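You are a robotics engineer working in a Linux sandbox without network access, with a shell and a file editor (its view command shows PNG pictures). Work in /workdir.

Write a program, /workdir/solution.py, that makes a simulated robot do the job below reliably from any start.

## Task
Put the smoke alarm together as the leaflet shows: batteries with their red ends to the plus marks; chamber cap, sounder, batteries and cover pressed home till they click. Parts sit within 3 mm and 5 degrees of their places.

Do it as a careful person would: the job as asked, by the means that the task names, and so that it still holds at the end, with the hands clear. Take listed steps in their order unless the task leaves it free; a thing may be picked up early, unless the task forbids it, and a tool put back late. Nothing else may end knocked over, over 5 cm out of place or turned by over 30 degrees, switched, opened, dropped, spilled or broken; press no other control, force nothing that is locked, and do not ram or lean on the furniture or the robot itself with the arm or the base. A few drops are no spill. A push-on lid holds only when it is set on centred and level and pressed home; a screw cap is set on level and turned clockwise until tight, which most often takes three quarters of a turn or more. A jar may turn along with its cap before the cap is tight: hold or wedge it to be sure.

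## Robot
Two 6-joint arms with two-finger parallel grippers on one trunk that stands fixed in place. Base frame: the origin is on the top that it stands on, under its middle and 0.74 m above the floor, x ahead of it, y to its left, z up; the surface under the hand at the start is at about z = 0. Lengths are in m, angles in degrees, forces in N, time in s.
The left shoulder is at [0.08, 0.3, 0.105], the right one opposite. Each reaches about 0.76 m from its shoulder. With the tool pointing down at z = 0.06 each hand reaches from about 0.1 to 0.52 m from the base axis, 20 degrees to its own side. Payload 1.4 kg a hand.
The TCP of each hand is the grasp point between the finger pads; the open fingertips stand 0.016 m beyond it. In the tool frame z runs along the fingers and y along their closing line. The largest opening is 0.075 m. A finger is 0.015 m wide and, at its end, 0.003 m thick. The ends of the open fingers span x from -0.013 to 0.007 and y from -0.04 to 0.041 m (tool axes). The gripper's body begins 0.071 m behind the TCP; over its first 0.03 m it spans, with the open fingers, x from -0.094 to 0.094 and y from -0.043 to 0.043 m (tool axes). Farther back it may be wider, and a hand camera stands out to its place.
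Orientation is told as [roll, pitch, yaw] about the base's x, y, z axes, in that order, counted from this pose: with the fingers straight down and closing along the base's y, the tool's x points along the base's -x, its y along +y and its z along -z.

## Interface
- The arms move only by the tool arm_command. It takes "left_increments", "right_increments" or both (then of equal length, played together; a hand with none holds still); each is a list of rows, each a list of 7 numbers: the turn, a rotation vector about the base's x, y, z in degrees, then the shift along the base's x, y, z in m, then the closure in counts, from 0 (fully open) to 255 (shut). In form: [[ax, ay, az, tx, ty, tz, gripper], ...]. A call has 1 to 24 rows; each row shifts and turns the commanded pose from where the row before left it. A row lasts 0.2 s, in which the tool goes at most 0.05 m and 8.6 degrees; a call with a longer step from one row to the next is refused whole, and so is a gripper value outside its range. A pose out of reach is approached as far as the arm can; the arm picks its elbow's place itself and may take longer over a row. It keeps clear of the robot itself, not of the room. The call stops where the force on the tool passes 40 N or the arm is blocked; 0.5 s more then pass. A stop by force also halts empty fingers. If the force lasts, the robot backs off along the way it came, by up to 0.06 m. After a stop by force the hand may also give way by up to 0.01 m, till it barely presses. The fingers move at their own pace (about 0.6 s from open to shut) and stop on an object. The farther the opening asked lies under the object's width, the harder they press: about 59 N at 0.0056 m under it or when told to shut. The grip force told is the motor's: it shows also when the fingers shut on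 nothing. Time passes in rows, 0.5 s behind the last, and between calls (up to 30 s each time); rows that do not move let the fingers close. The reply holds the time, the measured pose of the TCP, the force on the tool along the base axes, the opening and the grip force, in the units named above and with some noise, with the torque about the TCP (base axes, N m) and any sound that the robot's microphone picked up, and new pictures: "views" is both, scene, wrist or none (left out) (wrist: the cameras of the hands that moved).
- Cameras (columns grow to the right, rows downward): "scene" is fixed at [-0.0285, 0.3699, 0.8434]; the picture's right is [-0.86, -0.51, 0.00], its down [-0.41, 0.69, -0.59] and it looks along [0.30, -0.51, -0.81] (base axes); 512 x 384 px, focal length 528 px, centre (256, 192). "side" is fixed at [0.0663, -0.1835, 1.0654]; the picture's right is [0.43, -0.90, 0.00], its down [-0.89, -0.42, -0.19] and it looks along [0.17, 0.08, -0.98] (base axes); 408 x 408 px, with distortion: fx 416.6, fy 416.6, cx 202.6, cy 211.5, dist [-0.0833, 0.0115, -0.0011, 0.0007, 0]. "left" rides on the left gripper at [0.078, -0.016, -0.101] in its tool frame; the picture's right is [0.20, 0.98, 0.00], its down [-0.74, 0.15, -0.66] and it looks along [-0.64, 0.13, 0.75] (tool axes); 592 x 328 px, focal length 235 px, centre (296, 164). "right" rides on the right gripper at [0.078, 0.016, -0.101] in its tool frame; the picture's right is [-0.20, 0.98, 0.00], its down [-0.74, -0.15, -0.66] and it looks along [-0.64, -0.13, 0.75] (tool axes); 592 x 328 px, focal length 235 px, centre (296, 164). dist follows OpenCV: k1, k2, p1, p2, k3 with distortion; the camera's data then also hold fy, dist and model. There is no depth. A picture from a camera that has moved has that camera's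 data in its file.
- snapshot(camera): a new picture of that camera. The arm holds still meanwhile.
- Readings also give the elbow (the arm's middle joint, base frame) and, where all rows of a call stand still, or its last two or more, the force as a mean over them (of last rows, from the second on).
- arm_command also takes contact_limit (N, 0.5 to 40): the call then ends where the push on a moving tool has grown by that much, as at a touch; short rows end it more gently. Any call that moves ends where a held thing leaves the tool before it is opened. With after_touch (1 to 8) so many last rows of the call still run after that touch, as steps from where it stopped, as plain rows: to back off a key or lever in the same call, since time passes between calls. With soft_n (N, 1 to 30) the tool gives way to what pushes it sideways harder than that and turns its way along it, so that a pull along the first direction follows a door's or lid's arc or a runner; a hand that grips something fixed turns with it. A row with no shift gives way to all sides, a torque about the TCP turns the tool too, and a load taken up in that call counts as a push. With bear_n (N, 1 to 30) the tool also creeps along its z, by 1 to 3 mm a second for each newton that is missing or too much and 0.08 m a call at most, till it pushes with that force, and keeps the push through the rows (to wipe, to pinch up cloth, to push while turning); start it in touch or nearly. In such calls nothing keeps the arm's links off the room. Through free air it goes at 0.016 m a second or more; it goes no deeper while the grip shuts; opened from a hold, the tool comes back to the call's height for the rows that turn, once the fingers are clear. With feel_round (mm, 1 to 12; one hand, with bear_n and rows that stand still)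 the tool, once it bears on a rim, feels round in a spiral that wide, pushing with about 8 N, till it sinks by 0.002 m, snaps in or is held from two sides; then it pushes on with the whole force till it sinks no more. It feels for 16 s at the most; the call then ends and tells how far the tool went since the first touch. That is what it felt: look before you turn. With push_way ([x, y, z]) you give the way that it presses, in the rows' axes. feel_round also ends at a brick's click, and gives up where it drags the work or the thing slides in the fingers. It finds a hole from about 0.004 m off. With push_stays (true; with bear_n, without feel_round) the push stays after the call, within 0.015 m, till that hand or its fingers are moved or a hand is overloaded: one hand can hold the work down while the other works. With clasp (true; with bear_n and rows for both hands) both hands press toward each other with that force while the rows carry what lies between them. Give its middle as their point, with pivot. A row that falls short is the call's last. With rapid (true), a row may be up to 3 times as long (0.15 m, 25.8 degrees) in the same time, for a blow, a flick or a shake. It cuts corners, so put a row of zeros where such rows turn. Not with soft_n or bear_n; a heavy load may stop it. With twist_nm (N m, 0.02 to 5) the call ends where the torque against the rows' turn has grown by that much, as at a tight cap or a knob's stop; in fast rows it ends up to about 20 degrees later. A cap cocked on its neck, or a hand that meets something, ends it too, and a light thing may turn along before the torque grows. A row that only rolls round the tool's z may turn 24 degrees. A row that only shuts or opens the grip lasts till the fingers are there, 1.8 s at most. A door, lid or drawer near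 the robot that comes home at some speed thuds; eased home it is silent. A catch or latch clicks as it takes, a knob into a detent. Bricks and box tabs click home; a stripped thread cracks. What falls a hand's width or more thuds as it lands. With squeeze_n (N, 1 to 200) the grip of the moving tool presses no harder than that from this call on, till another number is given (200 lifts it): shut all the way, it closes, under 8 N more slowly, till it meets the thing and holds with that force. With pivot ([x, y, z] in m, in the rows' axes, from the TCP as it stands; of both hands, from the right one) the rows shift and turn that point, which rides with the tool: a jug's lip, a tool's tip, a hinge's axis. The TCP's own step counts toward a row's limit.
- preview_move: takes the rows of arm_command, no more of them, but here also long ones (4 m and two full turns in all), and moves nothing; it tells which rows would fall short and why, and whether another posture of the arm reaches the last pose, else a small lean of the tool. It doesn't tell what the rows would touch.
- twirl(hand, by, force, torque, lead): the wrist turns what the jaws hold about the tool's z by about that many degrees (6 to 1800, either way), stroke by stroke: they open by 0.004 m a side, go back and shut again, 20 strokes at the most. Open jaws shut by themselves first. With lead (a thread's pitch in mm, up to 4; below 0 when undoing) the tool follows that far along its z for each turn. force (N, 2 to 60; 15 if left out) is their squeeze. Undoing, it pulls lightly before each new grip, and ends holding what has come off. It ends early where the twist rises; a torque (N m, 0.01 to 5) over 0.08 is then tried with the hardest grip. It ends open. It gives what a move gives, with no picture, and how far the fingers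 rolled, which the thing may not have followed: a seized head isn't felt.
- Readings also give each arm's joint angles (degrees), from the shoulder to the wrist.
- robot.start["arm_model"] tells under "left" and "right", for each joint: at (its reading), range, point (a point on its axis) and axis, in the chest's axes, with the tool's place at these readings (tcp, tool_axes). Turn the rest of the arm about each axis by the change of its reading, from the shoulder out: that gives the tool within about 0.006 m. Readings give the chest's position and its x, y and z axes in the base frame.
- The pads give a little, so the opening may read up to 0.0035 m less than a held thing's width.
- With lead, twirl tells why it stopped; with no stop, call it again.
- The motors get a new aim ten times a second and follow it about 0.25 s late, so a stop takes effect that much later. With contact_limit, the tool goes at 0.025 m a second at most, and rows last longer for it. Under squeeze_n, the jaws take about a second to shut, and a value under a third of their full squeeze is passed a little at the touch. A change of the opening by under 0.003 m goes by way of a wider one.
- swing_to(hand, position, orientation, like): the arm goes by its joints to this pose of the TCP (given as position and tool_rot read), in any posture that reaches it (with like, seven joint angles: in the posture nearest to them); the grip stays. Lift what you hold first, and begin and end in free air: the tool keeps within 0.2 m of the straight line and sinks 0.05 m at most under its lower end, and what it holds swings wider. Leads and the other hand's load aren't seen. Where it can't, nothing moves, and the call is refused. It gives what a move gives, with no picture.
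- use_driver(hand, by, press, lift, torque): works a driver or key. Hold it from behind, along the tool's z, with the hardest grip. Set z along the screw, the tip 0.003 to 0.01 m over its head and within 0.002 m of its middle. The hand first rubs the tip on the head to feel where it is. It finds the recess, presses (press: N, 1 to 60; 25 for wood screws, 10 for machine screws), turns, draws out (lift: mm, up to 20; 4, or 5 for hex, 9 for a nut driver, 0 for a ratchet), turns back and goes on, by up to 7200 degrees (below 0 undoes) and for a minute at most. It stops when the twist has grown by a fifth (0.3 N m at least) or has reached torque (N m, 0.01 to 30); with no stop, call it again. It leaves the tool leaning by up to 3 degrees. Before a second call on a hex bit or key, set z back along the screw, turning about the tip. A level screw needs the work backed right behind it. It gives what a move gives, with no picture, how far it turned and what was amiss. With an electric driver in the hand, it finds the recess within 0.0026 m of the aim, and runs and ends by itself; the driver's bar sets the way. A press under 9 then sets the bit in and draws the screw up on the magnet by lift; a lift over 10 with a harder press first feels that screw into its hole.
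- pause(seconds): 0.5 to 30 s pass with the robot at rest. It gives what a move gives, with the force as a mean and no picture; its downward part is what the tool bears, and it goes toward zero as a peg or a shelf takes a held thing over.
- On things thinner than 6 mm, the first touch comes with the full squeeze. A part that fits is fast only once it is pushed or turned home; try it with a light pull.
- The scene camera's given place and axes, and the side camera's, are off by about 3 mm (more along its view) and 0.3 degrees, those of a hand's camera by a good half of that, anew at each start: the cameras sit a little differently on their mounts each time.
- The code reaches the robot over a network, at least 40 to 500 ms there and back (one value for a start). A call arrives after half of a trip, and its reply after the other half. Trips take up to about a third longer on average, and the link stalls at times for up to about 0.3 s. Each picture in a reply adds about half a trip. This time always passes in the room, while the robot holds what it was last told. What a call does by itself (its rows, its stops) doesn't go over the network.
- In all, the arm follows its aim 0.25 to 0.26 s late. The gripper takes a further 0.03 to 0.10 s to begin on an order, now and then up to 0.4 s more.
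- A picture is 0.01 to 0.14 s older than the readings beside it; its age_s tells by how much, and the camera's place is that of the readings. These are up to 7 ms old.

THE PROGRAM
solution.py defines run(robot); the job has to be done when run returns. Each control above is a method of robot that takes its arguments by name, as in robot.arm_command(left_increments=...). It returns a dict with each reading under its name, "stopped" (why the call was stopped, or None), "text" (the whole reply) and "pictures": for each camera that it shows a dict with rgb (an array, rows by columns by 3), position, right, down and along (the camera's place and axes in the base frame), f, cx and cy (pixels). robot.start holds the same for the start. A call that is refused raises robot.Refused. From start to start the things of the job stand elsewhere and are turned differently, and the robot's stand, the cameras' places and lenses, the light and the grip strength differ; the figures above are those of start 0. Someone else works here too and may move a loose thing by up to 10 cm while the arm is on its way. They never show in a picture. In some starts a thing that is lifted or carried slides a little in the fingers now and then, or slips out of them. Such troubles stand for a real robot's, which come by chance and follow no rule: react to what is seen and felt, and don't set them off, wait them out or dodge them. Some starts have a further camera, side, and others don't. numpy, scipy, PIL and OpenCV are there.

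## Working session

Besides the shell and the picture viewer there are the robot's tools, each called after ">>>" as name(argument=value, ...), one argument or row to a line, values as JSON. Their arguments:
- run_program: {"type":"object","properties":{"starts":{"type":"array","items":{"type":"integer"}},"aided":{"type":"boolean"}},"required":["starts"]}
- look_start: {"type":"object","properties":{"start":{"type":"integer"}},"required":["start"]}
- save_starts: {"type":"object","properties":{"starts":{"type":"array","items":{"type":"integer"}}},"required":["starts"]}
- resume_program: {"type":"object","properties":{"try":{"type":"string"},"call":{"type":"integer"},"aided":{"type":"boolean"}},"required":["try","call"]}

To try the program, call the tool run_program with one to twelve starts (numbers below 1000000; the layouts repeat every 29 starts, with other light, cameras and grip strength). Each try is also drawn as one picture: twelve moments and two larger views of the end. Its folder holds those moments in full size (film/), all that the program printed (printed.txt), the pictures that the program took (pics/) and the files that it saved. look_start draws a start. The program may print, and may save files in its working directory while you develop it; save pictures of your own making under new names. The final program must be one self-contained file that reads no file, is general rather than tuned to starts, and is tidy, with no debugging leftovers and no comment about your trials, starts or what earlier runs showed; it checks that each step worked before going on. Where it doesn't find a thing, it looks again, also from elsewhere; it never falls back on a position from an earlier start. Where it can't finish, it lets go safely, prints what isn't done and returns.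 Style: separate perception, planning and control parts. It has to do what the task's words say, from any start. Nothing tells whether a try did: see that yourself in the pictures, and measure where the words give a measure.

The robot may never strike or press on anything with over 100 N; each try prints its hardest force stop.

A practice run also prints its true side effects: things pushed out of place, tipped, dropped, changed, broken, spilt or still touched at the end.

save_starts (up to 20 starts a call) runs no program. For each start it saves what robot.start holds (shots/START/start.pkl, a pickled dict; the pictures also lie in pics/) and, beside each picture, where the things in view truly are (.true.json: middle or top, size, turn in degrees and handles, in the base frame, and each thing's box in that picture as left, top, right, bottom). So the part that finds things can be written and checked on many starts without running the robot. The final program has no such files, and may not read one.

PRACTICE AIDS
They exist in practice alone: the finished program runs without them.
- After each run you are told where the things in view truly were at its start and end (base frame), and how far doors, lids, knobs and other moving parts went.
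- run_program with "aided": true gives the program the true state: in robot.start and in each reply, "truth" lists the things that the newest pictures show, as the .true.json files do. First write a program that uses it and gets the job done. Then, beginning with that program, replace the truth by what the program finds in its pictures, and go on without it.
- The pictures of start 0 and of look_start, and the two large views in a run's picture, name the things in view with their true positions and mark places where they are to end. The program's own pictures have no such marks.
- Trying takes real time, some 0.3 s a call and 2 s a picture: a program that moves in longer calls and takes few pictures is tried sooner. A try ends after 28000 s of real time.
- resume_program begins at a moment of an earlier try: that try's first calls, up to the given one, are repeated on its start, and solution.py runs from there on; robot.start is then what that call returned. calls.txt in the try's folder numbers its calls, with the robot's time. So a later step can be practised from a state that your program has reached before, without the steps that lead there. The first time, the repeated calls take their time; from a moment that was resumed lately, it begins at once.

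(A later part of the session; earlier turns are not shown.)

```bash
cd /workdir; cat src/c_perception.py
```

```text
from b_things import *  # BUILD-DROP


# =============================================================================
# Perception
# =============================================================================

# Colours as log red/green, log blue/green and log brightness, taken relative to the
# table's: the middle and the spread of each.
COLOURS = {
    "table": ((0, 0, -0.1), (0.04, 0.04, 0.35)),
    "wood": ((0.11, -0.3, 0.15), (0.06, 0.12, 0.35)),
    "white": ((-0.16, 0.08, 0.72), (0.05, 0.05, 0.25)),
    "cream": ((-0.08, -0.14, 0.45), (0.045, 0.08, 0.4)),
    "dark": ((-0.16, 0.1, -0.65), (0.055, 0.055, 0.5)),
    "green": ((-0.7, -0.28, -0.1), (0.25, 0.15, 0.4)),
    "blue": ((-0.5, 0.6, 0), (0.22, 0.2, 0.45)),
    "red": ((0.85, 0.02, -0.3), (0.35, 0.17, 0.55)),
}
TABLE_TINT = np.array([0.2, -0.14, 4.5])
PALETTE = list(COLOURS) + ["glint"]


class View:
    """A picture, the pose of its camera, and the solids known to stand in its way."""

    def __init__(self, picture, T=None, blockers=()):
        self.picture, self.rgb = picture, np.asarray(picture["rgb"], np.float32)
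        self.focal = np.array([picture["f"], picture.get("fy", picture["f"])])
        self.centre = np.array([picture["cx"], picture["cy"]]) - 0.5
        self.distortion = picture.get("dist")
        if T is None:
            axes = np.c_[picture["right"], picture["down"], picture["along"]]
            T = pose(Rotation.from_matrix(axes).as_matrix(), 1000 * np.array(picture["position"]))
        self.T, self.blockers = T, list(blockers)

    @property
    def eye(self):
        return self.T[:3, 3]

    def project(self, points):
        local = apply(inv(self.T), points)
        flat = np.where(local[..., 2:] > 10, local[..., :2] / np.maximum(local[..., 2:], 10), 5.0)
        if self.distortion is not None:
            k1, k2, p1, p2, k3 = self.distortion
            x, y, r2 = flat[..., :1], flat[..., 1:], np.minimum((flat ** 2).sum(-1, keepdims=True), 2)
            flat = (flat * (1 + r2 * (k1 + r2 * (k2 + r2 * k3)) + 2 * (p1 * y + p2 * x)) + r2 * (p2, p1))
        return flat * self.focal + self.centre

    def rays(self, pixels):
        flat = (np.asarray(pixels, float) - self.centre) / self.focal
        if self.distortion is not None:
            flat = cv2.undistortPoints(flat[:, None], np.eye(3), np.array(self.distortion, float))[:, 0]
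        return np.c_[flat, np.ones(len(flat))] @ self.T[:3, :3].T

    def behind(self, solids):
        """The same view with more in its way."""
        return View(self.picture, self.T, self.blockers + list(solids))

    def seen_from(self, T):
        """The same view, with the camera and what is in its way moved to where it truly was."""
        return View(self.picture, T, placed(self.blockers, T @ inv(self.T)))

    def doubt(self, point):
        """How far off a place on the table may be when it is told from this view."""
        return 2 + 0.008 * norm(self.eye - point) ** 2 / self.eye[Z]

    def inside(self, pixels, border=0):
        return ((pixels >= border) & (pixels < np.array(self.rgb.shape[1::-1]) - 1 - border)).all(-1)

    def pick(self, image, points):
        """The values of an image of this view at the points; zero outside it."""
        pixels = self.project(points)
        column, row = np.moveaxis(np.clip(pixels + 0.5, 0, np.array(image.shape[1::-1]) - 1).astype(int), -1, 0)
        return image[row, column] * self.inside(pixels)[..., None]

    def sees(self, points, margin=1.5):
        return self.inside(self.project(points), 3) & ~hidden(self.eye, points, self.blockers, margin)

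    def tints(self):
        r, g, b = np.log(self.rgb + 6).transpose(2, 0, 1)
        return np.dstack([r - g, b - g, (r + g + b) / 3])

    @cached_property
    def table_tint(self):
        """The commonest brownish tint in the picture."""
        tints = self.tints()[::3, ::3].reshape(-1, 3)
        mode = TABLE_TINT
        for spread in [(0.12, 0.12, 0.3)] * 2 + [(0.06, 0.06, 0.3)] * 5:
            weights = np.exp(-(((tints - mode) / spread) ** 2 + ((tints - TABLE_TINT) / (0.2, 0.2, 0.6)) ** 2).sum(1))
            mode = (weights @ tints + TABLE_TINT) / (weights.sum() + 1)
        return mode

    @cached_property
    def balanced(self):
        """The picture without its camera's colour cast."""
        red, blue, _ = np.clip(TABLE_TINT - self.table_tint, -0.15, 0.15)
        return self.rgb * np.exp([red, 0, blue], dtype=np.float32)

    @cached_property
    def colours(self):
        """For each pixel, the chance of each colour of the palette; a glint is a thin light line."""
        tints = self.tints() - self.table_tint.astype(np.float32)
        odds = np.dstack([(1 + (((tints - middle) / spread) ** 2).sum(-1) / 4) ** -4
                          for middle, spread in np.array(list(COLOURS.values()), np.float32)])
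        chances = odds / (odds.sum(-1, keepdims=True) + 1e-3)
        ridges = cv2.morphologyEx(cv2.GaussianBlur(tints[..., 2] + tints[..., 1], None, 0.6), cv2.MORPH_TOPHAT, np.ones((13, 13)))
        return np.dstack([chances, np.clip(ridges / 0.3 - 0.3, 0, 1) * (1 - chances[..., 0])])

    @cached_property
    def open(self):
        """1 for each pixel that no blocker covers, else 0."""
        return self.uncovered(self.blockers)

    def uncovered(self, solids):
        mask = np.ones(self.rgb.shape[:2], np.uint8)
        for solid in solids:
            corners = apply(inv(self.T), solid.corners)
            ahead, behind = corners[corners[:, Z] > 20], corners[corners[:, Z] <= 20, None]
            cuts = behind + (ahead - behind) * (20 - behind[..., Z:]) / (ahead - behind)[..., Z:]
            if len(ahead):
                pixels = self.project(apply(self.T, np.vstack([ahead, *cuts])))
                cv2.fillConvexPoly(mask, cv2.convexHull(pixels.round().astype(np.int32)), 0)
        return mask.astype(np.float32)


def scattered(low, high, count):
    """Points spread evenly over a rectangle."""
    return low + np.subtract(high, low) * (np.arange(1, count + 1)[:, None] * (0.7549, 0.5698) % 1)


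def patches(view, thing, T, count):
    """Points of the thing that show a known colour and points just outside its silhouette.

    Returns them in the thing's frame with a weight for each colour of the palette; the
    weighted chances of those colours add up to 1 where the thing shows perfectly.
    """
    back = inv(T)
    eye = apply(back, view.eye)
    pixel = norm(eye) / view.focal[0]
    rim = pixel + max(0.16 * thing.radius, 5.0, 3 * pixel)
    pixels = view.project(apply(T, thing.corners))
    rays = view.rays(scattered(pixels.min(0) - 1.2 * rim / pixel, pixels.max(0) + 1.2 * rim / pixel, count))
    ends = eye + 4 * norm(eye) * rays @ back[:3, :3].T
    depths, blur, fringe = (np.array([solid.entry(eye, ends, margin) for solid in thing.solids]) for margin in (0, pixel, rim))
    depth, shown = depths.min(0), np.array([str(solid.colour) for solid in thing.solids])[depths.argmin(0)]
    hit = np.isfinite(depth)
    around = np.isfinite(fringe.min(0)) & ~np.isfinite(blur.min(0))
    level = (thing.corners.mean(0) - eye) @ (ends - eye).T / ((ends - eye) ** 2).sum(1)
    points = eye + (ends - eye) * np.where(hit, depth, level)[:, None]
    weights = np.zeros((len(points), len(PALETTE)), np.float32)
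    for colour in set(shown[hit]) & set(PALETTE):
        mine = hit & (shown == colour)
        weights[mine, PALETTE.index(colour)] = mine.sum() ** -0.5
    weights /= max(weights.sum(), 1e-6)
    weights[around] = -weights.sum(0) / max(around.sum(), 1)
    used = weights.any(1)
    return points[used], weights[used]


class Matcher:
    """Rates how well the colours of a view agree with a thing near a given pose.

    With a lone weight, that much of the rating asks for bare table all round the thing.
    """

    def __init__(self, view, thing, T, lone=0.0, count=520):
        self.view = view
        self.points, weights = patches(view, thing, T, count)
        self.shares = np.c_[np.maximum(weights, 0).sum(1), np.maximum(-weights, 0).sum(1)]
        weights[:, 0] += lone * self.shares[:, 1]
        used = np.flatnonzero(weights.any(0))
        self.weights, self.lone = weights[:, used], lone
        self.image = np.dstack([view.colours[..., used] * view.open[..., None], view.open])

    def rating(self, poses):
        """The rating of each pose, and the share of the thing that is in sight there."""
        values = self.view.pick(self.image, apply(poses, self.points))
        agreement = np.einsum("...pc,pc->...p", values[..., :-1], self.weights) @ (self.shares > 0)
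        seen = values[..., -1] @ self.shares
        return (agreement / np.maximum(seen, 0.2)).sum(-1) - self.lone, seen.min(-1)


def search(rate, T, spread, rounds=8, count=240, seed=0):
    """The best rated pose about T, by drawing ever closer round the best draws."""
    random = np.random.default_rng(seed)
    middle, scatter = np.zeros(6), np.diag(np.square(spread, dtype=float))
    for turn_number in range(rounds):
        steps = random.multivariate_normal(middle, scatter, count * (4 if turn_number == 0 else 1))
        merit = rate(nudged(T, steps)) - 0.004 * ((steps / np.maximum(spread, 1e-6)) ** 2).sum(1)
        best = steps[np.argsort(-merit)[:count // 10]]
        middle, scatter = best.mean(0), 0.25 * scatter + np.cov(best.T)
    T = nudged(T, middle)
    return T, float(rate(T))


def find_edges(view, outline, reach):
    """For samples of edges in the view's frame: the normals and the pixels where the edges are."""
    pixels = view.project(outline[:, :3])
    along = view.project(outline[:, :3] + 0.1 * outline[:, 3:6]) - pixels
    along /= norm(along, axis=1, keepdims=True) + 1e-9
    normals = along[:, ::-1] * (-1, 1)
    across = view.project(outline[:, :3] + 0.1 * outline[:, 6:9]) - pixels
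    normals *= np.where((across * normals).sum(1) < 0, -1, 1)[:, None]
    half = max(3, int(reach))
    offsets = np.arange(-4 * reach - half - 1, 4 * reach + half + 1.01) / 4
    profile = 0
    for aside in (-1, 0, 1):
        grid = ((pixels + aside * along)[:, None] + offsets[:, None] * normals[:, None]).astype(np.float32)
        profile = profile + cv2.remap(view.balanced, grid, None, cv2.INTER_CUBIC, borderMode=cv2.BORDER_REPLICATE) / 3
    rise, offsets, change = profile[:, 2 * half:] - profile[:, :-2 * half], offsets[half:-half], outline[:, 9:]
    strength = np.where(change.any(1)[:, None], np.einsum("nsc,nc->ns", rise, change), norm(rise, axis=2) / 1.7)
    peak = (strength * np.exp(-0.5 * (offsets / reach) ** 2))[:, 1:-1].argmax(1) + 1
    before, top, after = (strength[np.arange(len(peak)), peak + k] for k in (-1, 0, 1))
    offset = offsets[peak] + 0.25 * np.clip((before - after) / (2 * (before - 2 * top + after) - 1e-6), -1, 1)
    found = (top > 4) & (np.abs(offset) < reach - 0.3)
    return found, normals, pixels + offset[:, None] * normals


def visible_outline(view, thing, T):
    eye = apply(inv(T), view.eye)
    outline = thing.outline(eye)
    return outline[~hidden(eye, outline[:, :3], thing.solids, -0.6) & view.sees(apply(T, outline[:, :3]))]


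def fit(views, thing, guess, spread, reaches=(6, 4, 2.5, 2), start=None, axes=np.eye(3)):
    """The pose that lays the thing's outline on the edges in the views, and the share that it meets.

    The spread tells how far the pose may lie from the guess, along and about the axes.
    """
    T, share = guess if start is None else start, 0.0
    stiffness = np.kron(np.eye(2), axes) / np.square(spread) @ np.kron(np.eye(2), axes.T)
    probes = np.vstack([np.zeros(6), 0.01 * np.eye(6)])
    for reach in reaches:
        matches, total = [], 0
        for view in views:
            outline = visible_outline(view, thing, T)
            if len(outline):
                found, normals, pixels = find_edges(view, moved(outline, T), reach)
                matches.append((view, outline[found, :3], normals[found], pixels[found]))
                total += len(outline)
        if total < 12:
            return T, 0.0
        for _ in range(5):
            misses = np.hstack([((view.project(apply(nudged(T, probes), points)) - pixels) * normals).sum(-1)
                                for view, points, normals, pixels in matches])
            slopes = (misses[1:] - misses[0]) / 0.01
            weighted = slopes / (1 + (5 * misses[0] / reach) ** 2) / (0.3 * reach) ** 2
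            T = nudged(T, -np.linalg.solve(weighted @ slopes.T + stiffness,
                                           weighted @ misses[0] + stiffness @ gap(guess, T)))
        share = (np.abs(misses[0]) < 0.7).sum() / total
    return T, share


def sight(view, thing, T, doubt):
    """The camera's pose as told by a fixed thing at T in its picture, or None."""
    spread = np.array([1, 1, 1, 0.4, 0.4, 0.4]) * doubt
    seen, share = fit([view], thing, T, spread, (8, 5, 3, 2, 2))
    for seed in range(3):
        if share < 0.75:
            start, _ = search(joint_rating([view], thing, T), T, doubt * np.array([1, 1, 0.6, 0.15, 0.15, 0.2]), seed=seed)
            seen, share = max((seen, share), fit([view], thing, T, spread, (14, 10, 7, 5, 3, 2, 2), start),
                              key=lambda result: result[1])
    return T @ inv(seen) @ view.T if share > 0.65 else None


def joint_rating(views, thing, T):
    """A rating of poses near T over all views, each counting as far as it shows the thing."""
    matchers = [Matcher(view, thing, T) for view in views]

    def rate(poses):
        ratings, shares = np.moveaxis([matcher.rating(poses) for matcher in matchers], 1, 0)
        return (ratings * shares).sum(0) / np.maximum(shares.sum(0), 0.7)

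    return rate


def print_rating(views):
    """A rating of poses of the leaflet: how well its light and dark fields go with the brightness seen."""
    points = np.vstack([scattered((x0, y0), (x1, y1), 24) for x0, x1, y0, y1, _ in PRINT])
    points = np.maximum(apply(SHEET, np.c_[points, np.zeros(len(points))]), (-999, -999, 0))
    shades = np.repeat([field[-1] for field in PRINT], 24)
    maps = [np.dstack([np.clip(view.tints()[..., 2] - view.table_tint[2], -0.1, 1), view.open]) for view in views]

    def rate(poses):
        total, in_sight = 0, 0
        for view, levels in zip(views, maps):
            light, seen = np.moveaxis(view.pick(levels, apply(poses, points)), -1, 0)
            count = seen.sum(-1, keepdims=True) + 1e-6
            a, b = (seen * (each - (seen * each).sum(-1, keepdims=True) / count) for each in (light, shades))
            total += (a * b).sum(-1) / np.sqrt(((a * a).sum(-1) + 0.5) * ((b * b).sum(-1) + 20)) * seen.mean(-1)
            in_sight += seen.mean(-1)
        return total / np.maximum(in_sight, 0.5)

    return rate


def sweep(rate, frame, xs, ys, yaws):
    """The best rated pose among those standing on a grid in the frame."""
    x, y, yaw = (axis.ravel() for axis in np.meshgrid(xs, ys, yaws))
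    poses = frame @ standing(x, y, yaw)
    return poses[np.argmax(np.concatenate([rate(batch) for batch in np.array_split(poses, len(poses) // 1000 + 1)]))]


def find_base(views):
    T = sweep(joint_rating(views, BASE, standing(320, 0)), np.eye(4),
              np.arange(120, 521, 20), np.arange(-440, 441, 20), np.arange(-75, 91, 15))
    T, rating = search(joint_rating(views, BASE, T), T, (15, 15, 0, 0, 0, 6), 6, 100)
    return fit(views, BASE, T, (8, 8, 0.01, 0.01, 0.01, 3), (5, 3, 2))[0] if rating > 0.35 else None


def find_leaflet(views, base):
    rate = print_rating(views)
    T = sweep(rate, base, np.arange(200, 361, 10), np.arange(-240, 241, 12), np.arange(-24, 25, 4))
    T, rating = search(rate, T, (10, 10, 0, 0, 0, 4), 6, 100)
    return fit(views, LEAFLET, T, (4, 4, 0.01, 0.01, 0.01, 2), (4, 3, 2))[0] if rating > 0.6 else None


def aligned(view, base):
    """A fixed camera's view, shifted so that it shows the base where that is taken to be."""
    T, share = fit([view], BASE, base, (8, 8, 0.01, 0.01, 0.01, 0.3), (5, 3, 2))
    return View(view.picture, shift(*(base - T)[:3, 3]) @ view.T, view.blockers) if share > 0.5 else view


def blobs(view, thing, base, count):
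    """Places where the view shows a patch of the thing's main colour and size amid bare table."""
    colour, size, height, _ = HALLMARKS[thing]
    x, y = np.mgrid[-380:421:4, -600:601:4]
    places = apply(base, np.dstack([x, y, np.full(x.shape, height)]))
    levels = view.pick(np.dstack([view.colours[..., PALETTE.index(colour)], 1 - view.colours[..., 0]]) * view.open[..., None], places)
    inner, outer = (cv2.GaussianBlur(levels, None, width * size) for width in (0.15, 0.45))
    response = (inner[..., 0] - outer[..., 0]) * (1 - outer[..., 1]) ** 2
    peaks = (response == cv2.dilate(response, np.ones((size // 2 + 3,) * 2))) & (response > 0.02)
    return places[peaks][np.argsort(-response[peaks])[:count], :2]


def examine(view, thing, place):
    """The best pose of a thing that stands near the place, and its rating."""
    size, trials = HALLMARKS[thing][1], []
    steps = np.linspace(-0.8, 0.8, 9 if thing.round else 7) * size
    for yaw in [0] if thing.round else range(0, 360, 60):
        rate = lone_rating(view, thing, standing(*place, yaw), 200)
        T = sweep(rate, standing(*place, yaw), steps, steps, [0] if thing.round else (-20, 0, 20))
        trials.append((rate(T), T))
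    T = max(trials, key=lambda trial: trial[0])[1]
    return search(lone_rating(view, thing, T), T, (0.2 * size, 0.2 * size, 0, 0, 0, 10 * (not thing.round)), 4, 40)


def lone_rating(view, thing, T, count=520):
    """A rating of poses near T for a thing that lies by itself on the table."""
    matcher = Matcher(view, thing, T, 0.6, count)

    def rate(poses):
        rating, seen = matcher.rating(poses)
        return rating - np.maximum(0.7 - seen, 0)

    return rate


def find_things(view, base, wanted):
    """Those of the wanted things that a view shows, each with its pose and rating.

    What has been found is masked in the view for the things that follow.
    """
    found = []
    for thing in filter(wanted.count, HALLMARKS):
        trials = [examine(view, thing, place) for place in blobs(view, thing, base, 10 if thing is SCREEN else 4)]
        for T, rating in sorted(trials, key=lambda trial: -trial[1]):
            kept = [U for other, U, _ in found if other is thing]
            if rating > HALLMARKS[thing][3] and len(kept) < wanted.count(thing) and all(distance(T, U) > 28 for U in kept):
                found.append((thing, T, rating))
                view.open = view.open * cv2.erode(view.uncovered(placed(thing.solids, T)), np.ones((3, 3)))
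    return found


def best_fit(fits):
    return max(fits, key=lambda result: result[1])


def refit(view, thing, calm, spread, axes):
    """A fit that may stray by the spread from a calm one, if that is clearly better; else the calm one."""
    T, share = calm
    if share > 0.88:
        return calm
    steps = np.random.default_rng(0).normal(size=(10, 6)) * spread @ np.kron(np.eye(2), axes.T)
    loose = best_fit(fit([view], thing, T, spread, (8, 5, 3, 2, 2), nudged(T, 0.7 * step), axes) for step in steps)
    return loose if loose[1] > max(share + 0.12, 0.7) else calm


def locate(view, part, T, doubt):
    """The pose of a part that stands near T, and the share of its outline that the view bears out."""
    start, depths, spin = T, (0,), 0.01 if part.round else doubt
    if doubt > 2:
        start, _ = search(joint_rating([view], part, T), T, (doubt, doubt, 0.3 * doubt, 0, 0, 0.5 * spin))
        depths = (0, -5, 5, -10, 10)
    spread = (doubt + 2, doubt + 2, min(doubt, 6) + 1, 0.5, 0.5, spin)
    ray = (start[:3, 3] - view.eye) / norm(start[:3, 3] - view.eye)
    calm = best_fit(fit([view], part, T, spread, (5, 3, 2, 2), shift(*ray * depth) @ start) for depth in depths)
    return refit(view, part, calm, (3, 3, 3, 7, 0.3, 2), T[:3, :3]) if part is BATTERY else calm


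def locate_held(view, part, T):
    """The same for a part in the fingers, with the view and the poses in the tool's frame."""
    spin = 0.01 if part.round else 1.5
    looks = part.on_any_ground if part in (SCREEN, CAP) else part
    return refit(view, looks, fit([view], looks, T, (1.5, 1.5, 0.5, 0.3, 1, spin)), (4, 1, 4, 0.3, 7, spin), np.eye(3))


def locate_seated(view, part, seat):
    """The same for a part that has been let go at its seat."""
    return fit([view], part.on_any_ground if part in (SCREEN, CAP) else part, seat, (2, 2, 2, 1, 1, 1))
```

```bash
cd /workdir; cat src/d_planning.py
```

```text
from c_perception import *  # BUILD-DROP


# =============================================================================
# Planning
# =============================================================================

CRUISE = 58.0
NO_LOAD = np.zeros((0, 4))


class Item:
    """A loose thing and what is known of it.

    T is its pose, or None while that is unknown; doubt tells how far off that may be, and
    trust how well the pictures bear it out. Misses are places where it was sought in vain,
    failures are postures in which it could not be taken up or put in.
    """

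    def __init__(self, thing):
        self.thing, self.T, self.trust, self.doubt = thing, None, 0.0, np.inf
        self.fitted, self.misses, self.failures = False, [], []

    def lose(self, last_pose):
        self.T, self.trust = None, 0.0
        self.misses.append(last_pose)

    def seen(self, T, trust, doubt):
        if self.T is not None and self.thing.round:
            T = standing(*T[:2, 3], heading(self.T[:3, X]), T[Z, 3])
        self.T, self.trust, self.doubt = T, trust, doubt


class Bench:
    """What is known of the room."""

    def __init__(self, arms):
        self.arms, self.base, self.leaflet = arms, None, None
        self.items = [Item(part) for part, _, _ in STEPS] + [Item(BATTERY_REST)]

    def take_stock(self, views):
        """Brings the leaflet and the loose items up to date with new views."""
        views = [view.behind(ROBOT_FEET + placed(self.assembly().solids, self.base)) for view in views]
        if self.leaflet is None:
            self.leaflet = find_leaflet(views, self.base)
        else:
            near = [view for view in views if view.doubt(apply(self.leaflet, SHEET[:3, 3])) < 9]
            T, share = fit(near, LEAFLET, self.leaflet, (5, 5, 0.01, 0.01, 0.01, 1.5), (8, 5, 3, 2))
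            self.leaflet = T if share > 0.7 else self.leaflet
        for view in views:
            self.match_up(view.behind([self.easel()]))

    def match_up(self, view):
        """Pairs the things that a view shows with the loose items, moving those that were believed elsewhere."""
        loose = [item for item in self.items if not item.fitted and all(item is not arm.item for arm in self.arms)]
        due = [item for item in loose if item.T is not None and view.sees(apply(item.T, item.thing.corners)).mean() > 0.8]
        strays = []
        for thing, T, rating in find_things(view, self.base, [item.thing for item in loose]):
            doubt = view.doubt(T[:3, 3])
            near = [item for item in loose if item.thing is thing and item.T is not None
                    and distance(item.T, T) < 12 + doubt + item.doubt]
            if near:
                item = min(near, key=lambda item: distance(item.T, T))
                loose.remove(item)
                item.seen(T if doubt < item.doubt + 2 else item.T, max(rating, item.trust), min(doubt, item.doubt))
            else:
                strays.append((thing, T, rating, doubt))
        for item in set(due) & set(loose):
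            item.trust -= 0.3
        for thing, T, rating, doubt in strays:
            item = min((item for item in loose if item.thing is thing), key=lambda item: item.trust)
            if rating > item.trust and (doubt < 7 or all(distance(T, miss) > 20 for miss in item.misses)):
                loose.remove(item)
                item.seen(T, rating, doubt)

    def fitted(self):
        return [item for item in self.items if item.fitted]

    def assembly(self):
        """The base with all that has been fitted to it, as one thing."""
        members = [(BASE, np.eye(4))] + [(item.thing, inv(self.base) @ item.T) for item in self.fitted()]
        return Thing("alarm", [solid for thing, T in members for solid in placed(thing.solids, T)],
                     lambda eye: np.vstack([moved(thing.outline(apply(inv(T), eye)), T)
                                            for thing, T in members if thing in (BASE, CIRCUIT)]))

    def seat(self, host, place):
        return next((item.T for item in self.fitted() if item.thing is host), self.base) @ shift(*place)

    def easel(self):
        """The leaflet's easel, or all the room that it may take up while it has not been seen."""
        return ANY_EASEL.at(self.base) if self.leaflet is None else LEAFLET.solids[0].at(self.leaflet)

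    def solids(self, without=None):
        """The base and all items."""
        return placed(BASE.solids, self.base) + [solid for item in self.items if item is not without and item.T is not None
                                                 for solid in placed(item.thing.solids, item.T)]

    def clearance(self, arm, joints, opening=None, load=None, without=None):
        """The gap between an arm and everything else, for each row of joint angles."""
        centres, radii, links = arm.balls(joints, opening, load)
        gaps = centres[..., Z] - radii + np.where(radii < 12, 10, 0)
        for solid, margin in zip(placed(WALLS, self.base) + [self.easel()], (0, np.where(links < 2, -20, 0), 10)):
            gaps = np.minimum(gaps, solid.clearance(centres) - radii - margin)
        gaps, hand = gaps.min(-1), links >= 2
        low, high = centres[..., hand, :].reshape(-1, 3).min(0) - 90, centres[..., hand, :].reshape(-1, 3).max(0) + 90
        for solid in ROBOT_FEET + self.solids(without):
            if (solid.corners.max(0) > low).all() and (solid.corners.min(0) < high).all():
                gaps = np.minimum(gaps, (solid.clearance(centres[..., hand, :]) - radii[hand]).min(-1))
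        big = radii > 9
        own = norm(centres[..., big & (links == 4), None, :] - centres[..., None, links == 0, :], axis=-1)
        gaps = np.minimum(gaps, (own - radii[big & (links == 4), None] - radii[links == 0]).min((-1, -2)) + 12)
        for other in self.arms:
            if other is not arm:
                theirs, sizes, _ = other.balls(other.joints)
                apart = norm(centres[..., big, None, :] - theirs[sizes > 9], axis=-1) - radii[big, None] - sizes[sizes > 9]
                gaps = np.minimum(gaps, apart.min((-1, -2)) - 20)
        return gaps


def load_balls(part, T):
    """Balls that cover the underside of a part at T."""
    corners = np.vstack([solid.corners for solid in part.solids])
    grid = np.mgrid[-72:73:18, -72:73:18].reshape(2, -1).T
    inner = np.c_[grid, np.ones(len(grid))]
    inner = inner[np.min([solid.clearance(inner) for solid in part.solids], 0) < 0]
    rim = corners[corners[:, Z] < 2]
    return np.vstack([np.c_[apply(T, inner + (0, 0, 9.5)), np.full(len(inner), 10.5)], np.c_[apply(T, rim), np.zeros(len(rim))]])


def between(start, end, step=2.5):
    count = int(np.abs((end - start) * (1, 1, 1, 0.7, 0.7, 0.35)).max() / step) + 1
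    return start + (end - start) * np.linspace(0, 1, count + 1)[:, None]


def leaning(arm, tools, most=30):
    """Joint angles for tool poses, each leaning outward as little as brings it within reach."""
    tools = np.asarray(tools)
    across = turn(Z, heading(apply(tools, -np.array(TCP_OFFSET)) - shoulder(arm.side)))[..., :3, Y]
    joints = arm.solve(tools)
    for lean in range(3, most + 1, 3):
        short = joint_room(joints) <= 4
        if short.any():
            joints = np.where(short[..., None], arm.solve(nudged(tools, np.concatenate([0 * across, -lean * across], -1))), joints)
    return joints


def underside(arm, joints):
    """The height of the lowest point of the hand and its load."""
    centres, radii, links = arm.balls(joints)
    return (centres[..., Z] - radii)[..., links >= 2].min(-1)


def withdrawn(arm, joints, radius, height):
    """The joint angles with the hand drawn in to the radius and its underside up to the height, or None."""
    T = arm.tool_at(joints)
    way = (apply(T, -np.array(TCP_OFFSET)) - shoulder(arm.side)) * (1, 1, 0)
    T = shift(*way * min(0, radius / norm(way) - 1)) @ T
    for _ in range(2):
        T = shift(z=max(0, height - underside(arm, joints))) @ T
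        joints = leaning(arm, T)
        if joint_room(joints) < 1:
            return None
    return joints


def headroom(bench, arm, joints, margin):
    """Waypoints from a posture straight up, as far as it takes for the hand to be well clear."""
    column = leaning(arm, shift(z=np.arange(0, 127, 6)) @ arm.tool_at(joints))
    column[0] = joints
    column = column[np.cumprod(np.r_[1, joint_room(column[1:]) > 1]) > 0]
    gaps = bench.clearance(arm, column)
    column, gaps = (array[np.cumprod(gaps > min(gaps[0] - 3, 3)) > 0] for array in (column, gaps))
    merit = np.minimum(gaps, margin + 2) + np.minimum(underside(arm, column) - CRUISE, 0)
    return column[:np.argmax(merit > merit.max() - 1) + 1]


def crossing(bench, arm, ends, margin):
    """Joint waypoints between two postures, over anything loose and as direct as is safe."""
    gaps, heights, known = bench.clearance(arm, ends), underside(arm, ends), {}

    def free(a, b):
        key = (a.tobytes(), b.tobytes())
        if key not in known:
            path = between(a, b)
            away = np.abs(path[:, None] - ends).max(-1)
            known[key] = ((underside(arm, path) >= np.minimum(CRUISE - 2, (heights - 2 + away).min(-1))).all()
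                          and (bench.clearance(arm, path) >= np.minimum(margin, (gaps - 2 + 0.3 * away).min(-1))).all())
        return known[key]

    def way_out(joints, radius, height):
        via = withdrawn(arm, joints, radius, height)
        for corner in (joints, withdrawn(arm, joints, 999, height), withdrawn(arm, joints, radius, 0)):
            if via is not None and corner is not None and free(joints, corner) and free(corner, via):
                return [corner, via]

    options = [(radius, height) for radius in (999, 380, 320, 260, 210, 170) for height in (0, 66, 80, 100, 125, 155)]
    for radius, height in sorted(options, key=lambda option: option[1] + max(0, 400 - option[0]) / 3):
        out, back = way_out(ends[0], radius, height), way_out(ends[1], radius, height)
        if out and back:
            a, b = out[-1], back[-1]
            for corner in (a, np.r_[a[0], b[1:]], np.r_[b[0], a[1:]]):
                if free(a, corner) and free(corner, b):
                    return out + [corner] + back[::-1]
    vias = np.random.default_rng(0).uniform((-40, -45, 60, 0, 90, -100), (110, 30, 150, 40, 90, 100), (400, 6))
    vias[:, 3] += 180 - vias[:, 1] - vias[:, 2] - 10
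    vias = vias[joint_room(vias) > 3]
    vias = vias[bench.clearance(arm, vias) > margin]
    firsts, lasts = ([via for via in vias[np.argsort(norm(vias - end, axis=1))[:60]] if free(end, via)][:12] for end in ends)
    for a, b in sorted(((a, b) for a in firsts for b in lasts), key=lambda pair: norm(pair[0] - pair[1])):
        if free(a, b):
            return [a, b]
    raise Setback("there is no free way for the %s arm" % arm.name)


def plan_route(bench, arm, goal, margin):
    """Legs of joint waypoints from where the arm is to the goal: up, across and down."""
    up, down = headroom(bench, arm, arm.joints, margin), headroom(bench, arm, goal, margin)[::-1]
    corners = [up[-1]] + crossing(bench, arm, np.array([up[-1], down[0]]), margin) + [down[0]]
    legs = [up] + [np.array(pair) for pair in zip(corners, corners[1:])] + [down]
    return [leg for leg in legs if np.abs(leg[0] - leg[-1]).max() > 0.05]


def viewpoints(bench, arm, target, distances, margin):
    """Reachable joint angles from which the wrist camera sees the target clear of the fingers."""
    bearing = heading(target - shoulder(arm.side))
    grid = np.meshgrid(np.arange(-100, 101, 25), (-10, 0, 15, 30, 45), distances, (-25, 0, 25))
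    spin, pitch, distance, aside = (axis.ravel() for axis in grid)
    R = turn(Z, bearing) @ turn(Y, -pitch) @ tool_down(spin)
    sight = (arm.mount @ turn(Y, aside) @ turn(X, 14))[:, :3, Z]
    tools = pose(R[:, :3, :3], target) @ pose(position=-arm.mount[:3, 3] - distance[:, None] * sight)
    joints = arm.solve(tools)
    joints = joints[joint_room(joints) > 5]
    joints = joints[underside(arm, joints) > CRUISE]
    return joints[bench.clearance(arm, joints) > margin] if len(joints) else joints


def next_viewpoint(arm, options, target, visited):
    """The option that shows the target well and differs most from the postures visited."""
    cameras = arm.tool_at(options) @ arm.mount
    merit = -0.25 * np.abs(norm(cameras[:, :3, 3] - target, axis=1) - (190 if arm.sightings else 250))
    merit -= 0.5 * np.abs(apply(inv(cameras), target)[:, X])
    if visited:
        merit += norm((options[:, None] - visited) * (1, 1, 1, 1, 1, 0.5), axis=-1).min(1)
    else:
        merit -= 0.3 * np.abs(options[:, 5])
    return options[np.argmax(merit)]


def table_spots(bench):
    """Places all over the part of the table where loose things may lie."""
    spots = apply(bench.base, np.c_[scattered((-360, -560), (330, 560), 700), np.full(700, 8)])
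    return spots[np.min([solid.clearance(spots) for solid in placed(BASE.solids, bench.base) + ROBOT_FEET + [bench.easel()]], 0) > 0]


def in_sight(bench, arm, joints, spots):
    """Which spots the wrist camera shows well from a posture."""
    tool = arm.tool_at(joints)
    local = apply(inv(tool @ arm.mount), spots)
    blockers = placed(hand_solids(OPENING), tool) + [BASE.solids[0].at(bench.base), bench.easel()] + ROBOT_FEET
    return ((np.abs(local[:, :2]) < local[:, Z:] * (1.05, 0.55)).all(1) & (norm(local, axis=1) < 450)
            & ~hidden(apply(tool, arm.mount[:3, 3]), spots, blockers, 8))


def lookout(bench, arm, spots, weights):
    """The posture from which the wrist camera shows most of the weighted spots."""
    random = np.random.default_rng(len(spots))
    targets = spots[np.argsort(-weights * random.random(len(spots)) / (200 + norm(spots - shoulder(arm.side), axis=1)))[:6]]
    options = [joints for target in targets for joints in random.permutation(viewpoints(bench, arm, target, (220, 280, 350), 18))[:15]]
    if not options:
        raise Setback("there is no place left for the %s camera to look from" % arm.name)
    return max(options, key=lambda joints: weights @ in_sight(bench, arm, joints, spots))


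def ease(bench, arm, item, tools, opening, slack=0):
    """How easily each tool pose is reached from above; -inf where it is out of the question."""
    merit = np.full(len(tools), -np.inf)
    joints = arm.solve(tools)
    for rise, lean in ((0, 0), (15, 6), (CRUISE, 30)):
        chosen = np.flatnonzero(merit > -np.inf if rise else joint_room(joints) > 3 - slack)
        if len(chosen):
            above = leaning(arm, shift(z=rise) @ tools[chosen], lean)
            gaps = bench.clearance(arm, np.nan_to_num(above), opening, NO_LOAD, item)
            rating = np.minimum(gaps, 7) + np.minimum(joint_room(joints[chosen]), 12) / 3 - 0.015 * np.abs(joints[chosen, 5])
            rating[(gaps < 1.5 - slack) | (joint_room(above) <= 3 - slack)] = -np.inf
            merit[chosen] = np.minimum(merit[chosen], rating) if rise else rating
    return merit


def best_spin(bench, arm, item, T, grip, rooms):
    """The merit, pose and opening with which a part at T is best taken up or let go."""
    best = (-np.inf, T, 0)
    for room in rooms:
        opening, poses = min(grip.width + room, OPENING), T @ item.thing.spins
        merits = ease(bench, arm, item, poses @ grip.T, opening) - (rooms[0] - room) / 3
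        for failed in item.failures:
            merits -= 12 * np.exp(-(norm(arm.solve(poses @ grip.T) - failed, axis=1) / 15) ** 2)
        k = np.argmax(np.nan_to_num(merits, nan=-np.inf))
        best = max(best, (merits[k], poses[k], opening), key=lambda choice: choice[0])
        if best[0] > 7:
            break
    return best


class Transfer:
    """A way for an arm to take an item from where it lies to a goal: its seat, or another place on the table."""

    def __init__(self, arm, item, grip, start, opening, merit, goal=None):
        self.arm, self.item, self.grip, self.start, self.opening = arm, item, grip, start, opening
        self.merit, self.goal, self.final = merit, goal, False


def plan_picks(bench, arm, item, T, rough):
    """The ways to take up an item that lies at T, best first."""
    picks = []
    for grip in item.thing.grips:
        if rough or not grip.rough:
            merit, start, opening = best_spin(bench, arm, item, T, grip, (24, 16, 10))
            picks += [Transfer(arm, item, grip, start, opening, merit - grip.cost)] * bool(merit > -np.inf)
    return sorted(picks, key=lambda pick: -pick.merit)


def still_possible(bench, plan):
    """Whether a planned pick can be made where the item has turned out to lie."""
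    return ease(bench, plan.arm, plan.item, (plan.item.T @ plan.grip.T)[None], plan.opening, slack=2)[0] > -np.inf


def plan_transfer(bench, picks, goal):
    """The best of the picks that also lets the item be put at the goal, or None."""
    best = None
    for pick in picks:
        if best is None or pick.merit + 11 > best.merit:
            merit, T, _ = best_spin(bench, pick.arm, pick.item, goal, pick.grip, (7,))
            if merit > -np.inf and (best is None or pick.merit + merit > best.merit):
                best = Transfer(pick.arm, pick.item, pick.grip, pick.start, pick.opening, pick.merit + merit, T)
    return best


def free_spots(bench, arm, item):
    """Places on the table near the base with room for an item, those best in the arm's reach first."""
    x, y = (axis.ravel() for axis in np.meshgrid(np.arange(-280, 141, 35), np.arange(-420, 421, 35)))
    spots = apply(bench.base, np.c_[x, y, np.full(len(x), 3)])
    room = np.min([solid.clearance(spots) for solid in bench.solids(item) + ROBOT_FEET + [bench.easel()]], 0) - item.thing.radius
    cost = (np.abs(norm((spots - shoulder(arm.side))[:, :2], axis=1) - 300) + 0.4 * norm(spots - item.T[:3, 3], axis=1)
            - 2 * np.minimum(room, 40))
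    return [spot[:2] for spot, free in zip(spots[np.argsort(cost)], room[np.argsort(cost)]) if free > 15]


def plan_relay(bench, arm, item, seat):
    """A transfer by either arm to a place from which the given arm can take the item to its seat."""
    picks = [pick for carrier in bench.arms for pick in plan_picks(bench, carrier, item, item.T, True)]
    for pick in picks:
        pick.merit += 4 * (pick.arm is arm)
    picks = sorted(picks, key=lambda pick: -pick.merit)[:6]
    plans = []
    for spot in free_spots(bench, arm, item)[:30] if picks else []:
        for yaw in [0] if item.thing.round else range(0, 360, 45):
            T = standing(*spot, yaw)
            first = plan_transfer(bench, picks, T)
            second = first and plan_transfer(bench, plan_picks(bench, arm, item, T, False)[:3], seat)
            plans += [(first.merit + second.merit, first)] if second else []
        if len(plans) > 1:
            break
    if not plans:
        raise Setback("the %s is out of reach" % item.thing.name)
    return max(plans, key=lambda plan: plan[0])[1]


def plan_next(bench, arm, item, seat):
    """The transfer that takes an item to its seat or, failing that, nearer to it."""
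    plan = plan_transfer(bench, plan_picks(bench, arm, item, item.T, False), seat)
    if plan is None:
        return plan_relay(bench, arm, item, seat)
    plan.final = True
    return plan
```

```bash
cd /workdir; cat src/e_control.py; cat devrun.py solution.py src/notes.py
```

```text
from d_planning import *  # BUILD-DROP


# =============================================================================
# Control
# =============================================================================

# How far each joint stops short of its aim, moving down and moving up.
LEADS = np.array([(-0.15, -0.62, -0.36, -0.33, -0.33, -0.36), (0.15, 0.48, 0.36, 0.33, 0.33, 0.3)])
# The joints' stiffness, in N mm for each degree.
STIFFNESS = np.radians([80, 80, 80, 10, 10, 10]) * 1000


class Arm:
    """One arm: its calibration, and moves that make up for its joints' friction and softness."""

    def __init__(self, robot, name):
        self.robot, self.name, self.side = robot, name, SIDES[name]
        self.errors, self.stand, self.mount = np.zeros(11), np.eye(4), nominal_mount(self.side)
        self.sightings, self.calibrated, self.clicks = [], False, 0
        self.closure = 0
        self.read(robot.start)
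        self.hold(None, None)
        self.aim, self.strain = self.joints, np.zeros(6)

    def read(self, reply):
        rotation = Rotation.from_euler("xyz", reply[self.name + "_tool_rot"], degrees=True).as_matrix()
        self.joints = inverse(self.side, pose(rotation, 1000 * np.array(reply[self.name + "_position"])) @ DOWN)
        self.opening = 1000 * reply[self.name + "_opening"]
        self.pictures = reply.get("pictures")
        self.force = np.array(reply[self.name + "_wrist_force"])  # BUILD-DROP
        self.clicks += any(text.startswith("heard") and ("snap" in text or "click" in text) for text in reply["text"].splitlines())

    @property
    def offsets(self):
        return self.errors[:6]

    def tool_at(self, joints):
        return self.stand @ forward(self.side, joints + self.offsets)

    @property
    def tool(self):
        return self.tool_at(self.joints)

    def solve(self, tool):
        return inverse(self.side, inv(self.stand) @ tool) - self.offsets

    def balls(self, joints, opening=None, load=None):
        centres, radii, links = body_balls(self.side, joints + self.offsets, self.opening if opening is None else opening,
                                           self.load if load is None else load)
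        return apply(self.stand, centres), radii, links

    def solids(self):
        return placed(arm_solids(self.side, self.joints + self.offsets, self.opening), self.stand)

    def send(self, aims, **options):
        """Plays a row for each aim. Returns False if the arm was stopped on the way."""
        aims = np.clip(aims, JOINT_LOW + 0.2, JOINT_HIGH - 0.2)
        for first in range(0, len(aims), 24):
            batch = aims[first:first + 24]
            tools = forward(self.side, np.vstack([self.aim, batch]))
            steps = gap(tools[:-1], tools[1:])
            rows = [[*map(float, step[3:]), *map(float, step[:3] / 1000), self.closure] for step in steps]
            try:
                reply = self.robot.arm_command(**{self.name + "_increments": rows}, **options)
            except self.robot.Refused as refusal:
                raise Setback("a move of the %s arm was refused: %s" % (self.name, refusal))
            self.read(reply)
            if reply["stopped"] or any("out of reach" in key for key in reply):
                self.aim, self.strain = self.joints, np.zeros(6)
                return False
            self.aim = batch[-1]
            if self.emptied:
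                raise Setback("the %s slipped out of the fingers" % self.item.thing.name)
        return True

    def spaced(self, waypoints, stride):
        """Aims along the waypoints, at most a stride apart at the tool and closer at both ends."""
        path = np.vstack([between(a, b, 0.5) for a, b in zip(waypoints, waypoints[1:])])
        tools = forward(self.side, path)
        steps = gap(tools[:-1], tools[1:])
        cost = np.maximum(norm(steps[:, :3], axis=1) / stride, norm(steps[:, 3:], axis=1) / 7.5)
        rows = np.r_[0, np.cumsum(cost)]
        marks = np.linspace(0, rows[-1], int(rows[-1]) + 2)[1:]
        if len(marks) > 1:
            marks = np.sort(np.r_[marks, marks[0] / 3, marks[-1] - marks[0] / 3])
        return np.transpose([np.interp(marks, rows, joint) for joint in path.T])

    def follow(self, legs):
        """Moves along legs of joint waypoints, slowing down at the end of each."""
        if legs:
            legs = [np.array(leg) for leg in legs]
            legs[-1][-1] += np.where(legs[-1][-1] > legs[-1][-2], LEADS[1], LEADS[0])
            legs[0][0], self.strain = self.aim, np.zeros(6)
            if not self.send(np.vstack([self.spaced(leg, 30) for leg in legs])):
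                raise Setback("the %s arm was stopped on its way" % self.name)

    def shortfall(self, tool):
        """The joint motion that takes the tool to a pose, leaving alone what is near enough."""
        way = self.solve(tool) - self.joints
        if not np.isfinite(way).all():
            raise Setback("out of the %s arm's reach" % self.name)
        way[3:] *= np.abs(way[3:]) > 0.3
        slopes = jacobian(self.side, self.joints + self.offsets)[:3, :3]
        way[:3] += np.linalg.solve(slopes, gap(self.tool_at(self.joints + way), tool)[:3])
        way[:3] *= np.abs(way[:3]) * norm(slopes, axis=0) > 0.25
        return way

    def step(self, tool, force=0, stride=10, **options):
        """One straight move toward a pose, pressing down with the force if the hand is held up.

        Each joint is aimed past its goal by what it lags and by what the force bends it.
        """
        way, here = self.shortfall(tool), self.tool
        lag = np.clip(self.aim - self.strain - self.joints, 2 * LEADS[0] - 0.3, 2 * LEADS[1] + 0.3) * (not force)
        line_step = gap(here, self.tool_at(self.joints + way))
        count = int(max(norm(line_step[:3]) / stride, norm(line_step[3:]) / 5)) + 1
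        stations = self.solve(nudged(here, line_step * np.linspace(0, 1, count + 1)[:, None]))
        if not np.isfinite(stations).all():
            raise Setback("out of the %s arm's reach" % self.name)
        ways = np.where(way != 0, np.diff(stations, axis=0), 0)
        self.strain = -force * np.degrees(jacobian(self.side, self.joints + self.offsets)[Z]) / STIFFNESS
        aims = self.strain + stations[1:] + np.where(
            ways > 0, np.maximum(LEADS[1], lag), np.where(ways < 0, np.minimum(LEADS[0], lag), lag))
        if not self.send(np.vstack([self.spaced([self.aim, aims[0]], 8), aims[1:], aims[-1]]), **options):
            raise Setback("the %s hand met something" % self.name)

    def settle(self, tool, tolerance=0.5, tries=6):
        for _ in range(tries):
            miss = gap(self.tool, tool)
            if max(norm(miss[:2]), abs(miss[2]) / 2, norm(miss[3:]) / 1.5) < tolerance:
                break
            self.step(tool)

    def grip(self, opening, **options):
        closure = int(np.clip(255 * (1 - opening / OPENING), 0, 255))
        if closure != self.closure:
            self.closure = closure
            self.send([self.aim] * 3, **options)

    def hold(self, item, T):
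        """Notes that the hand holds an item, at T in the tool's frame."""
        self.item, self.held, self.load = item, T, load_balls(item.thing, T) if item else NO_LOAD
        self.width = self.opening

    @property
    def emptied(self):
        return self.item is not None and self.opening < self.width - 4

    def rest(self):
        """Stands still for a moment and takes new readings."""
        self.read(self.robot.pause(seconds=0.8))

    def look(self):
        for _ in range(4):
            before = self.joints
            self.send([self.aim], views="wrist")
            if np.abs(self.joints - before).max() < 0.4:
                break
        return View(self.pictures[self.name], self.tool @ self.mount, placed(hand_solids(self.opening), self.tool))

    def anchor(self, camera):
        """Shifts the arm's model so that the camera is where it has been seen to be."""
        self.stand = camera @ inv(self.tool @ self.mount) @ self.stand

    def calibrate_mount(self, views):
        """Finds the camera's place on the hand from pictures of the open fingers."""
        views = [View(view.picture, self.mount) for view in views]
        fingers, share = fit(views, OPEN_FINGERS, np.eye(4), (2, 2, 2, 0.1, 0.1, 0.1), (9, 6, 4, 2.5, 2))
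        if share > 0.5:
            self.mount = inv(fingers) @ self.mount

    def calibrate_joints(self, base):
        """Fits joint offsets, and a shift and tilt of the whole arm, to all sightings of the base."""
        joints, seen = (np.array(column) for column in zip(*self.sightings))
        spreads = np.outer(norm(seen[:, :3, 3], axis=1) / 200, (0.6, 0.6, 0.6, 0.2, 0.2, 0.2))
        foot = shift(*shoulder(self.side))

        def misses(errors):
            self.errors, self.stand = errors, nudged(foot, np.r_[errors[6:], 0]) @ inv(foot)
            return np.r_[(gap(self.tool_at(joints) @ self.mount @ seen, base) / spreads).ravel(),
                         errors / (2, 2, 2, 4, 4, 4, 10, 10, 10, 0.8, 0.8)]

        misses(least_squares(misses, self.errors, loss="soft_l1").x)
"dev: logging proxy + truth helpers"
import sys;sys.path.insert(0,'/workdir/src');sys.path.insert(0,'/workdir')
from dv import *
from f_job import *
LOG=[]
TXT=open('dev.txt','w')
def say(*a): print(*a,file=TXT,flush=True)
class Proxy:
    def __init__(s,r): s.r=r;s.start=r.start;s.Refused=r.Refused;s.last=r.start;s.n=0;s.truth=r.start.get('truth')
    def __getattr__(s,name):
        def f(**k):
            d=getattr(s.r,name)(**k);s.last=d;s.n+=1
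            if d.get('truth'): s.truth=d['truth']
            ex=[l for l in d['text'].split('\n') if not l.startswith(('left_','right_','chest','t:','stops so far')) and 'joints allow' not in l]
            if ex or d['stopped']: say('   !',s.n,name,d['stopped'],ex)
            return d
        return f
def from_truth(job,tr,start=None):
    b=job.bench
    for t in tr:
        if t['name']=='leaflet': b.leaflet=standing(1000*t['centre'][0],1000*t['centre'][1],t['yaw']+90)
        if t['name']=='battery rest': b.items.append(Item(BATTERY_REST,tpose(t)))
        if t['name'] in NAMES: b.items.append(Item(NAMES[t['name']],tpose(t)))
def dump(): pickle.dump(LOG,open('log.pkl','wb'))
import notes
def hook(R,job):
    def tr(th,T):
        c=[t for t in (R.truth or []) if NAMES.get(t['name']) is th]
        if not c: return ''
        t=min(c,key=lambda t:norm(1000*np.array(t['centre'])-T[:3,3]));return 'true %s yaw %s tilt %s'%(apply(inv(job.bench.base),1000*np.array(t['centre'])).round(1),t['yaw'],t['tilt'])
    def keep(tag,name,v,T,**k): LOG.append(dict(tag=tag,name=name,pic=v.picture,C=v.T,blockers=[(s.corners.astype(np.float32),s.planes.astype(np.float32)) for s in v.blockers],T=T,n=R.n,base=job.bench.base,fitted=[(i.thing.name,i.T) for i in job.bench.fitted()],**k))
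    def f(tag,*a):
        if tag=='look':
            it,v,T,sh=a;say(R.n,'look',it.thing.name,gap(it.T,T),'%.2f'%sh,tr(it.thing,T) if it.fitted else '');keep(tag,it.thing.name,v,T,guess=it.T)
        elif tag=='hold':
            arm,v,T,sh=a;say(R.n,' hold',gap(arm.held,T),'%.2f'%sh,'at',T[:3,3],'open %.1f'%arm.opening,tr(arm.part,arm.tool@T));keep(tag,arm.part.name,v,T,guess=arm.held,mount=arm.mount,opening=arm.opening)
        elif tag=='bearings':
            arm,v,C=a;say(R.n,' bearings',None if C is None else gap(arm.tool,C@inv(arm.mount)));keep(tag,arm.part and arm.part.name,v,C)
        elif len(a)==2 and isinstance(a[0],Arm):
            arm,goal=a;say(R.n,'  ',tag,gap(np.eye(4),inv(job.bench.base)@arm.tool@arm.held@inv(goal)@job.bench.base@shift(*(inv(job.bench.base)@goal)[:3,3])@inv(shift(*(inv(job.bench.base)@goal)[:3,3])))[3:],(inv(job.bench.base)@arm.tool@arm.held-inv(job.bench.base)@goal)[:3,3],'F',arm.force)
        else: say(R.n,tag,*a)
    notes.HOOK[0]=f
import b_things,io
THINGS={k:v for k,v in vars(b_things).items() if isinstance(v,Thing)}
def checkpoint(job,R,extra=None):
    class P(pickle.Pickler):
        def persistent_id(s,o):
            if o is R: return 'R'
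            if isinstance(o,Thing): return next((k for k,v in THINGS.items() if v is o),None)
    for a in job.bench.arms: a.pictures=None
    P(open(f'state_{R.n}.pkl','wb')).dump((job,extra));say('checkpoint',R.n)
def restore(path,R):
    class U(pickle.Unpickler):
        def persistent_load(s,k): return R if k=='R' else THINGS[k]
    R.n=int(path.split('_')[-1][:-4]);return U(open('/workdir/runs/'+path,'rb')).load()

def report(job,R):
    R.r.snapshot(camera='scene');t=R.r.snapshot(camera='side' if 'side' in R.start['pictures'] else 'scene').get('truth') or []
    say('TRUE',*['%s%s y%d t%d;'%(x['name'].split()[-1],apply(inv(job.bench.base),1000*np.array(x['centre'])).round(),x['yaw'],x['tilt']) for x in t if x['name'] in NAMES and norm(1000*np.array(x['centre'])[:2]-job.bench.base[:2,3])<80]);R.n+=2
import sys; sys.path.insert(0,'/workdir')
from devrun import *
import traceback
RESUME=None
def run(robot):
    R=Proxy(robot)
    try:
        if RESUME: job,k0=restore(RESUME,R);b=job.bench;hook(R,job)
        else:
            job=Job(R);from_truth(job,robot.start['truth']);b=job.bench;hook(R,job);k0=0
            for a in b.arms: job.draw_in(a)
            V=job.fixed_views();b.base=find_base(V)
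            a=job.main=min(b.arms,key=lambda a:norm(shoulder(a.side)-b.base[:3,3]))
            job.hands_over(a);say(a.name,'cal',a.errors,gap(nominal_mount(a.side),a.mount),R.n)
        for k,st in list(enumerate(STEPS))[k0:]:
            k>5 and report(job,R);checkpoint(job,R,k);say('=====',st[0].name);job.install(*st)
        job.park(job.working);report(job,R)
    except Exception: say(traceback.format_exc())
    finally: dump()
"dev only: lines with note( are dropped by build.py"
HOOK=[None]
def note(*a):
    if HOOK[0]: HOOK[0](*a)
```

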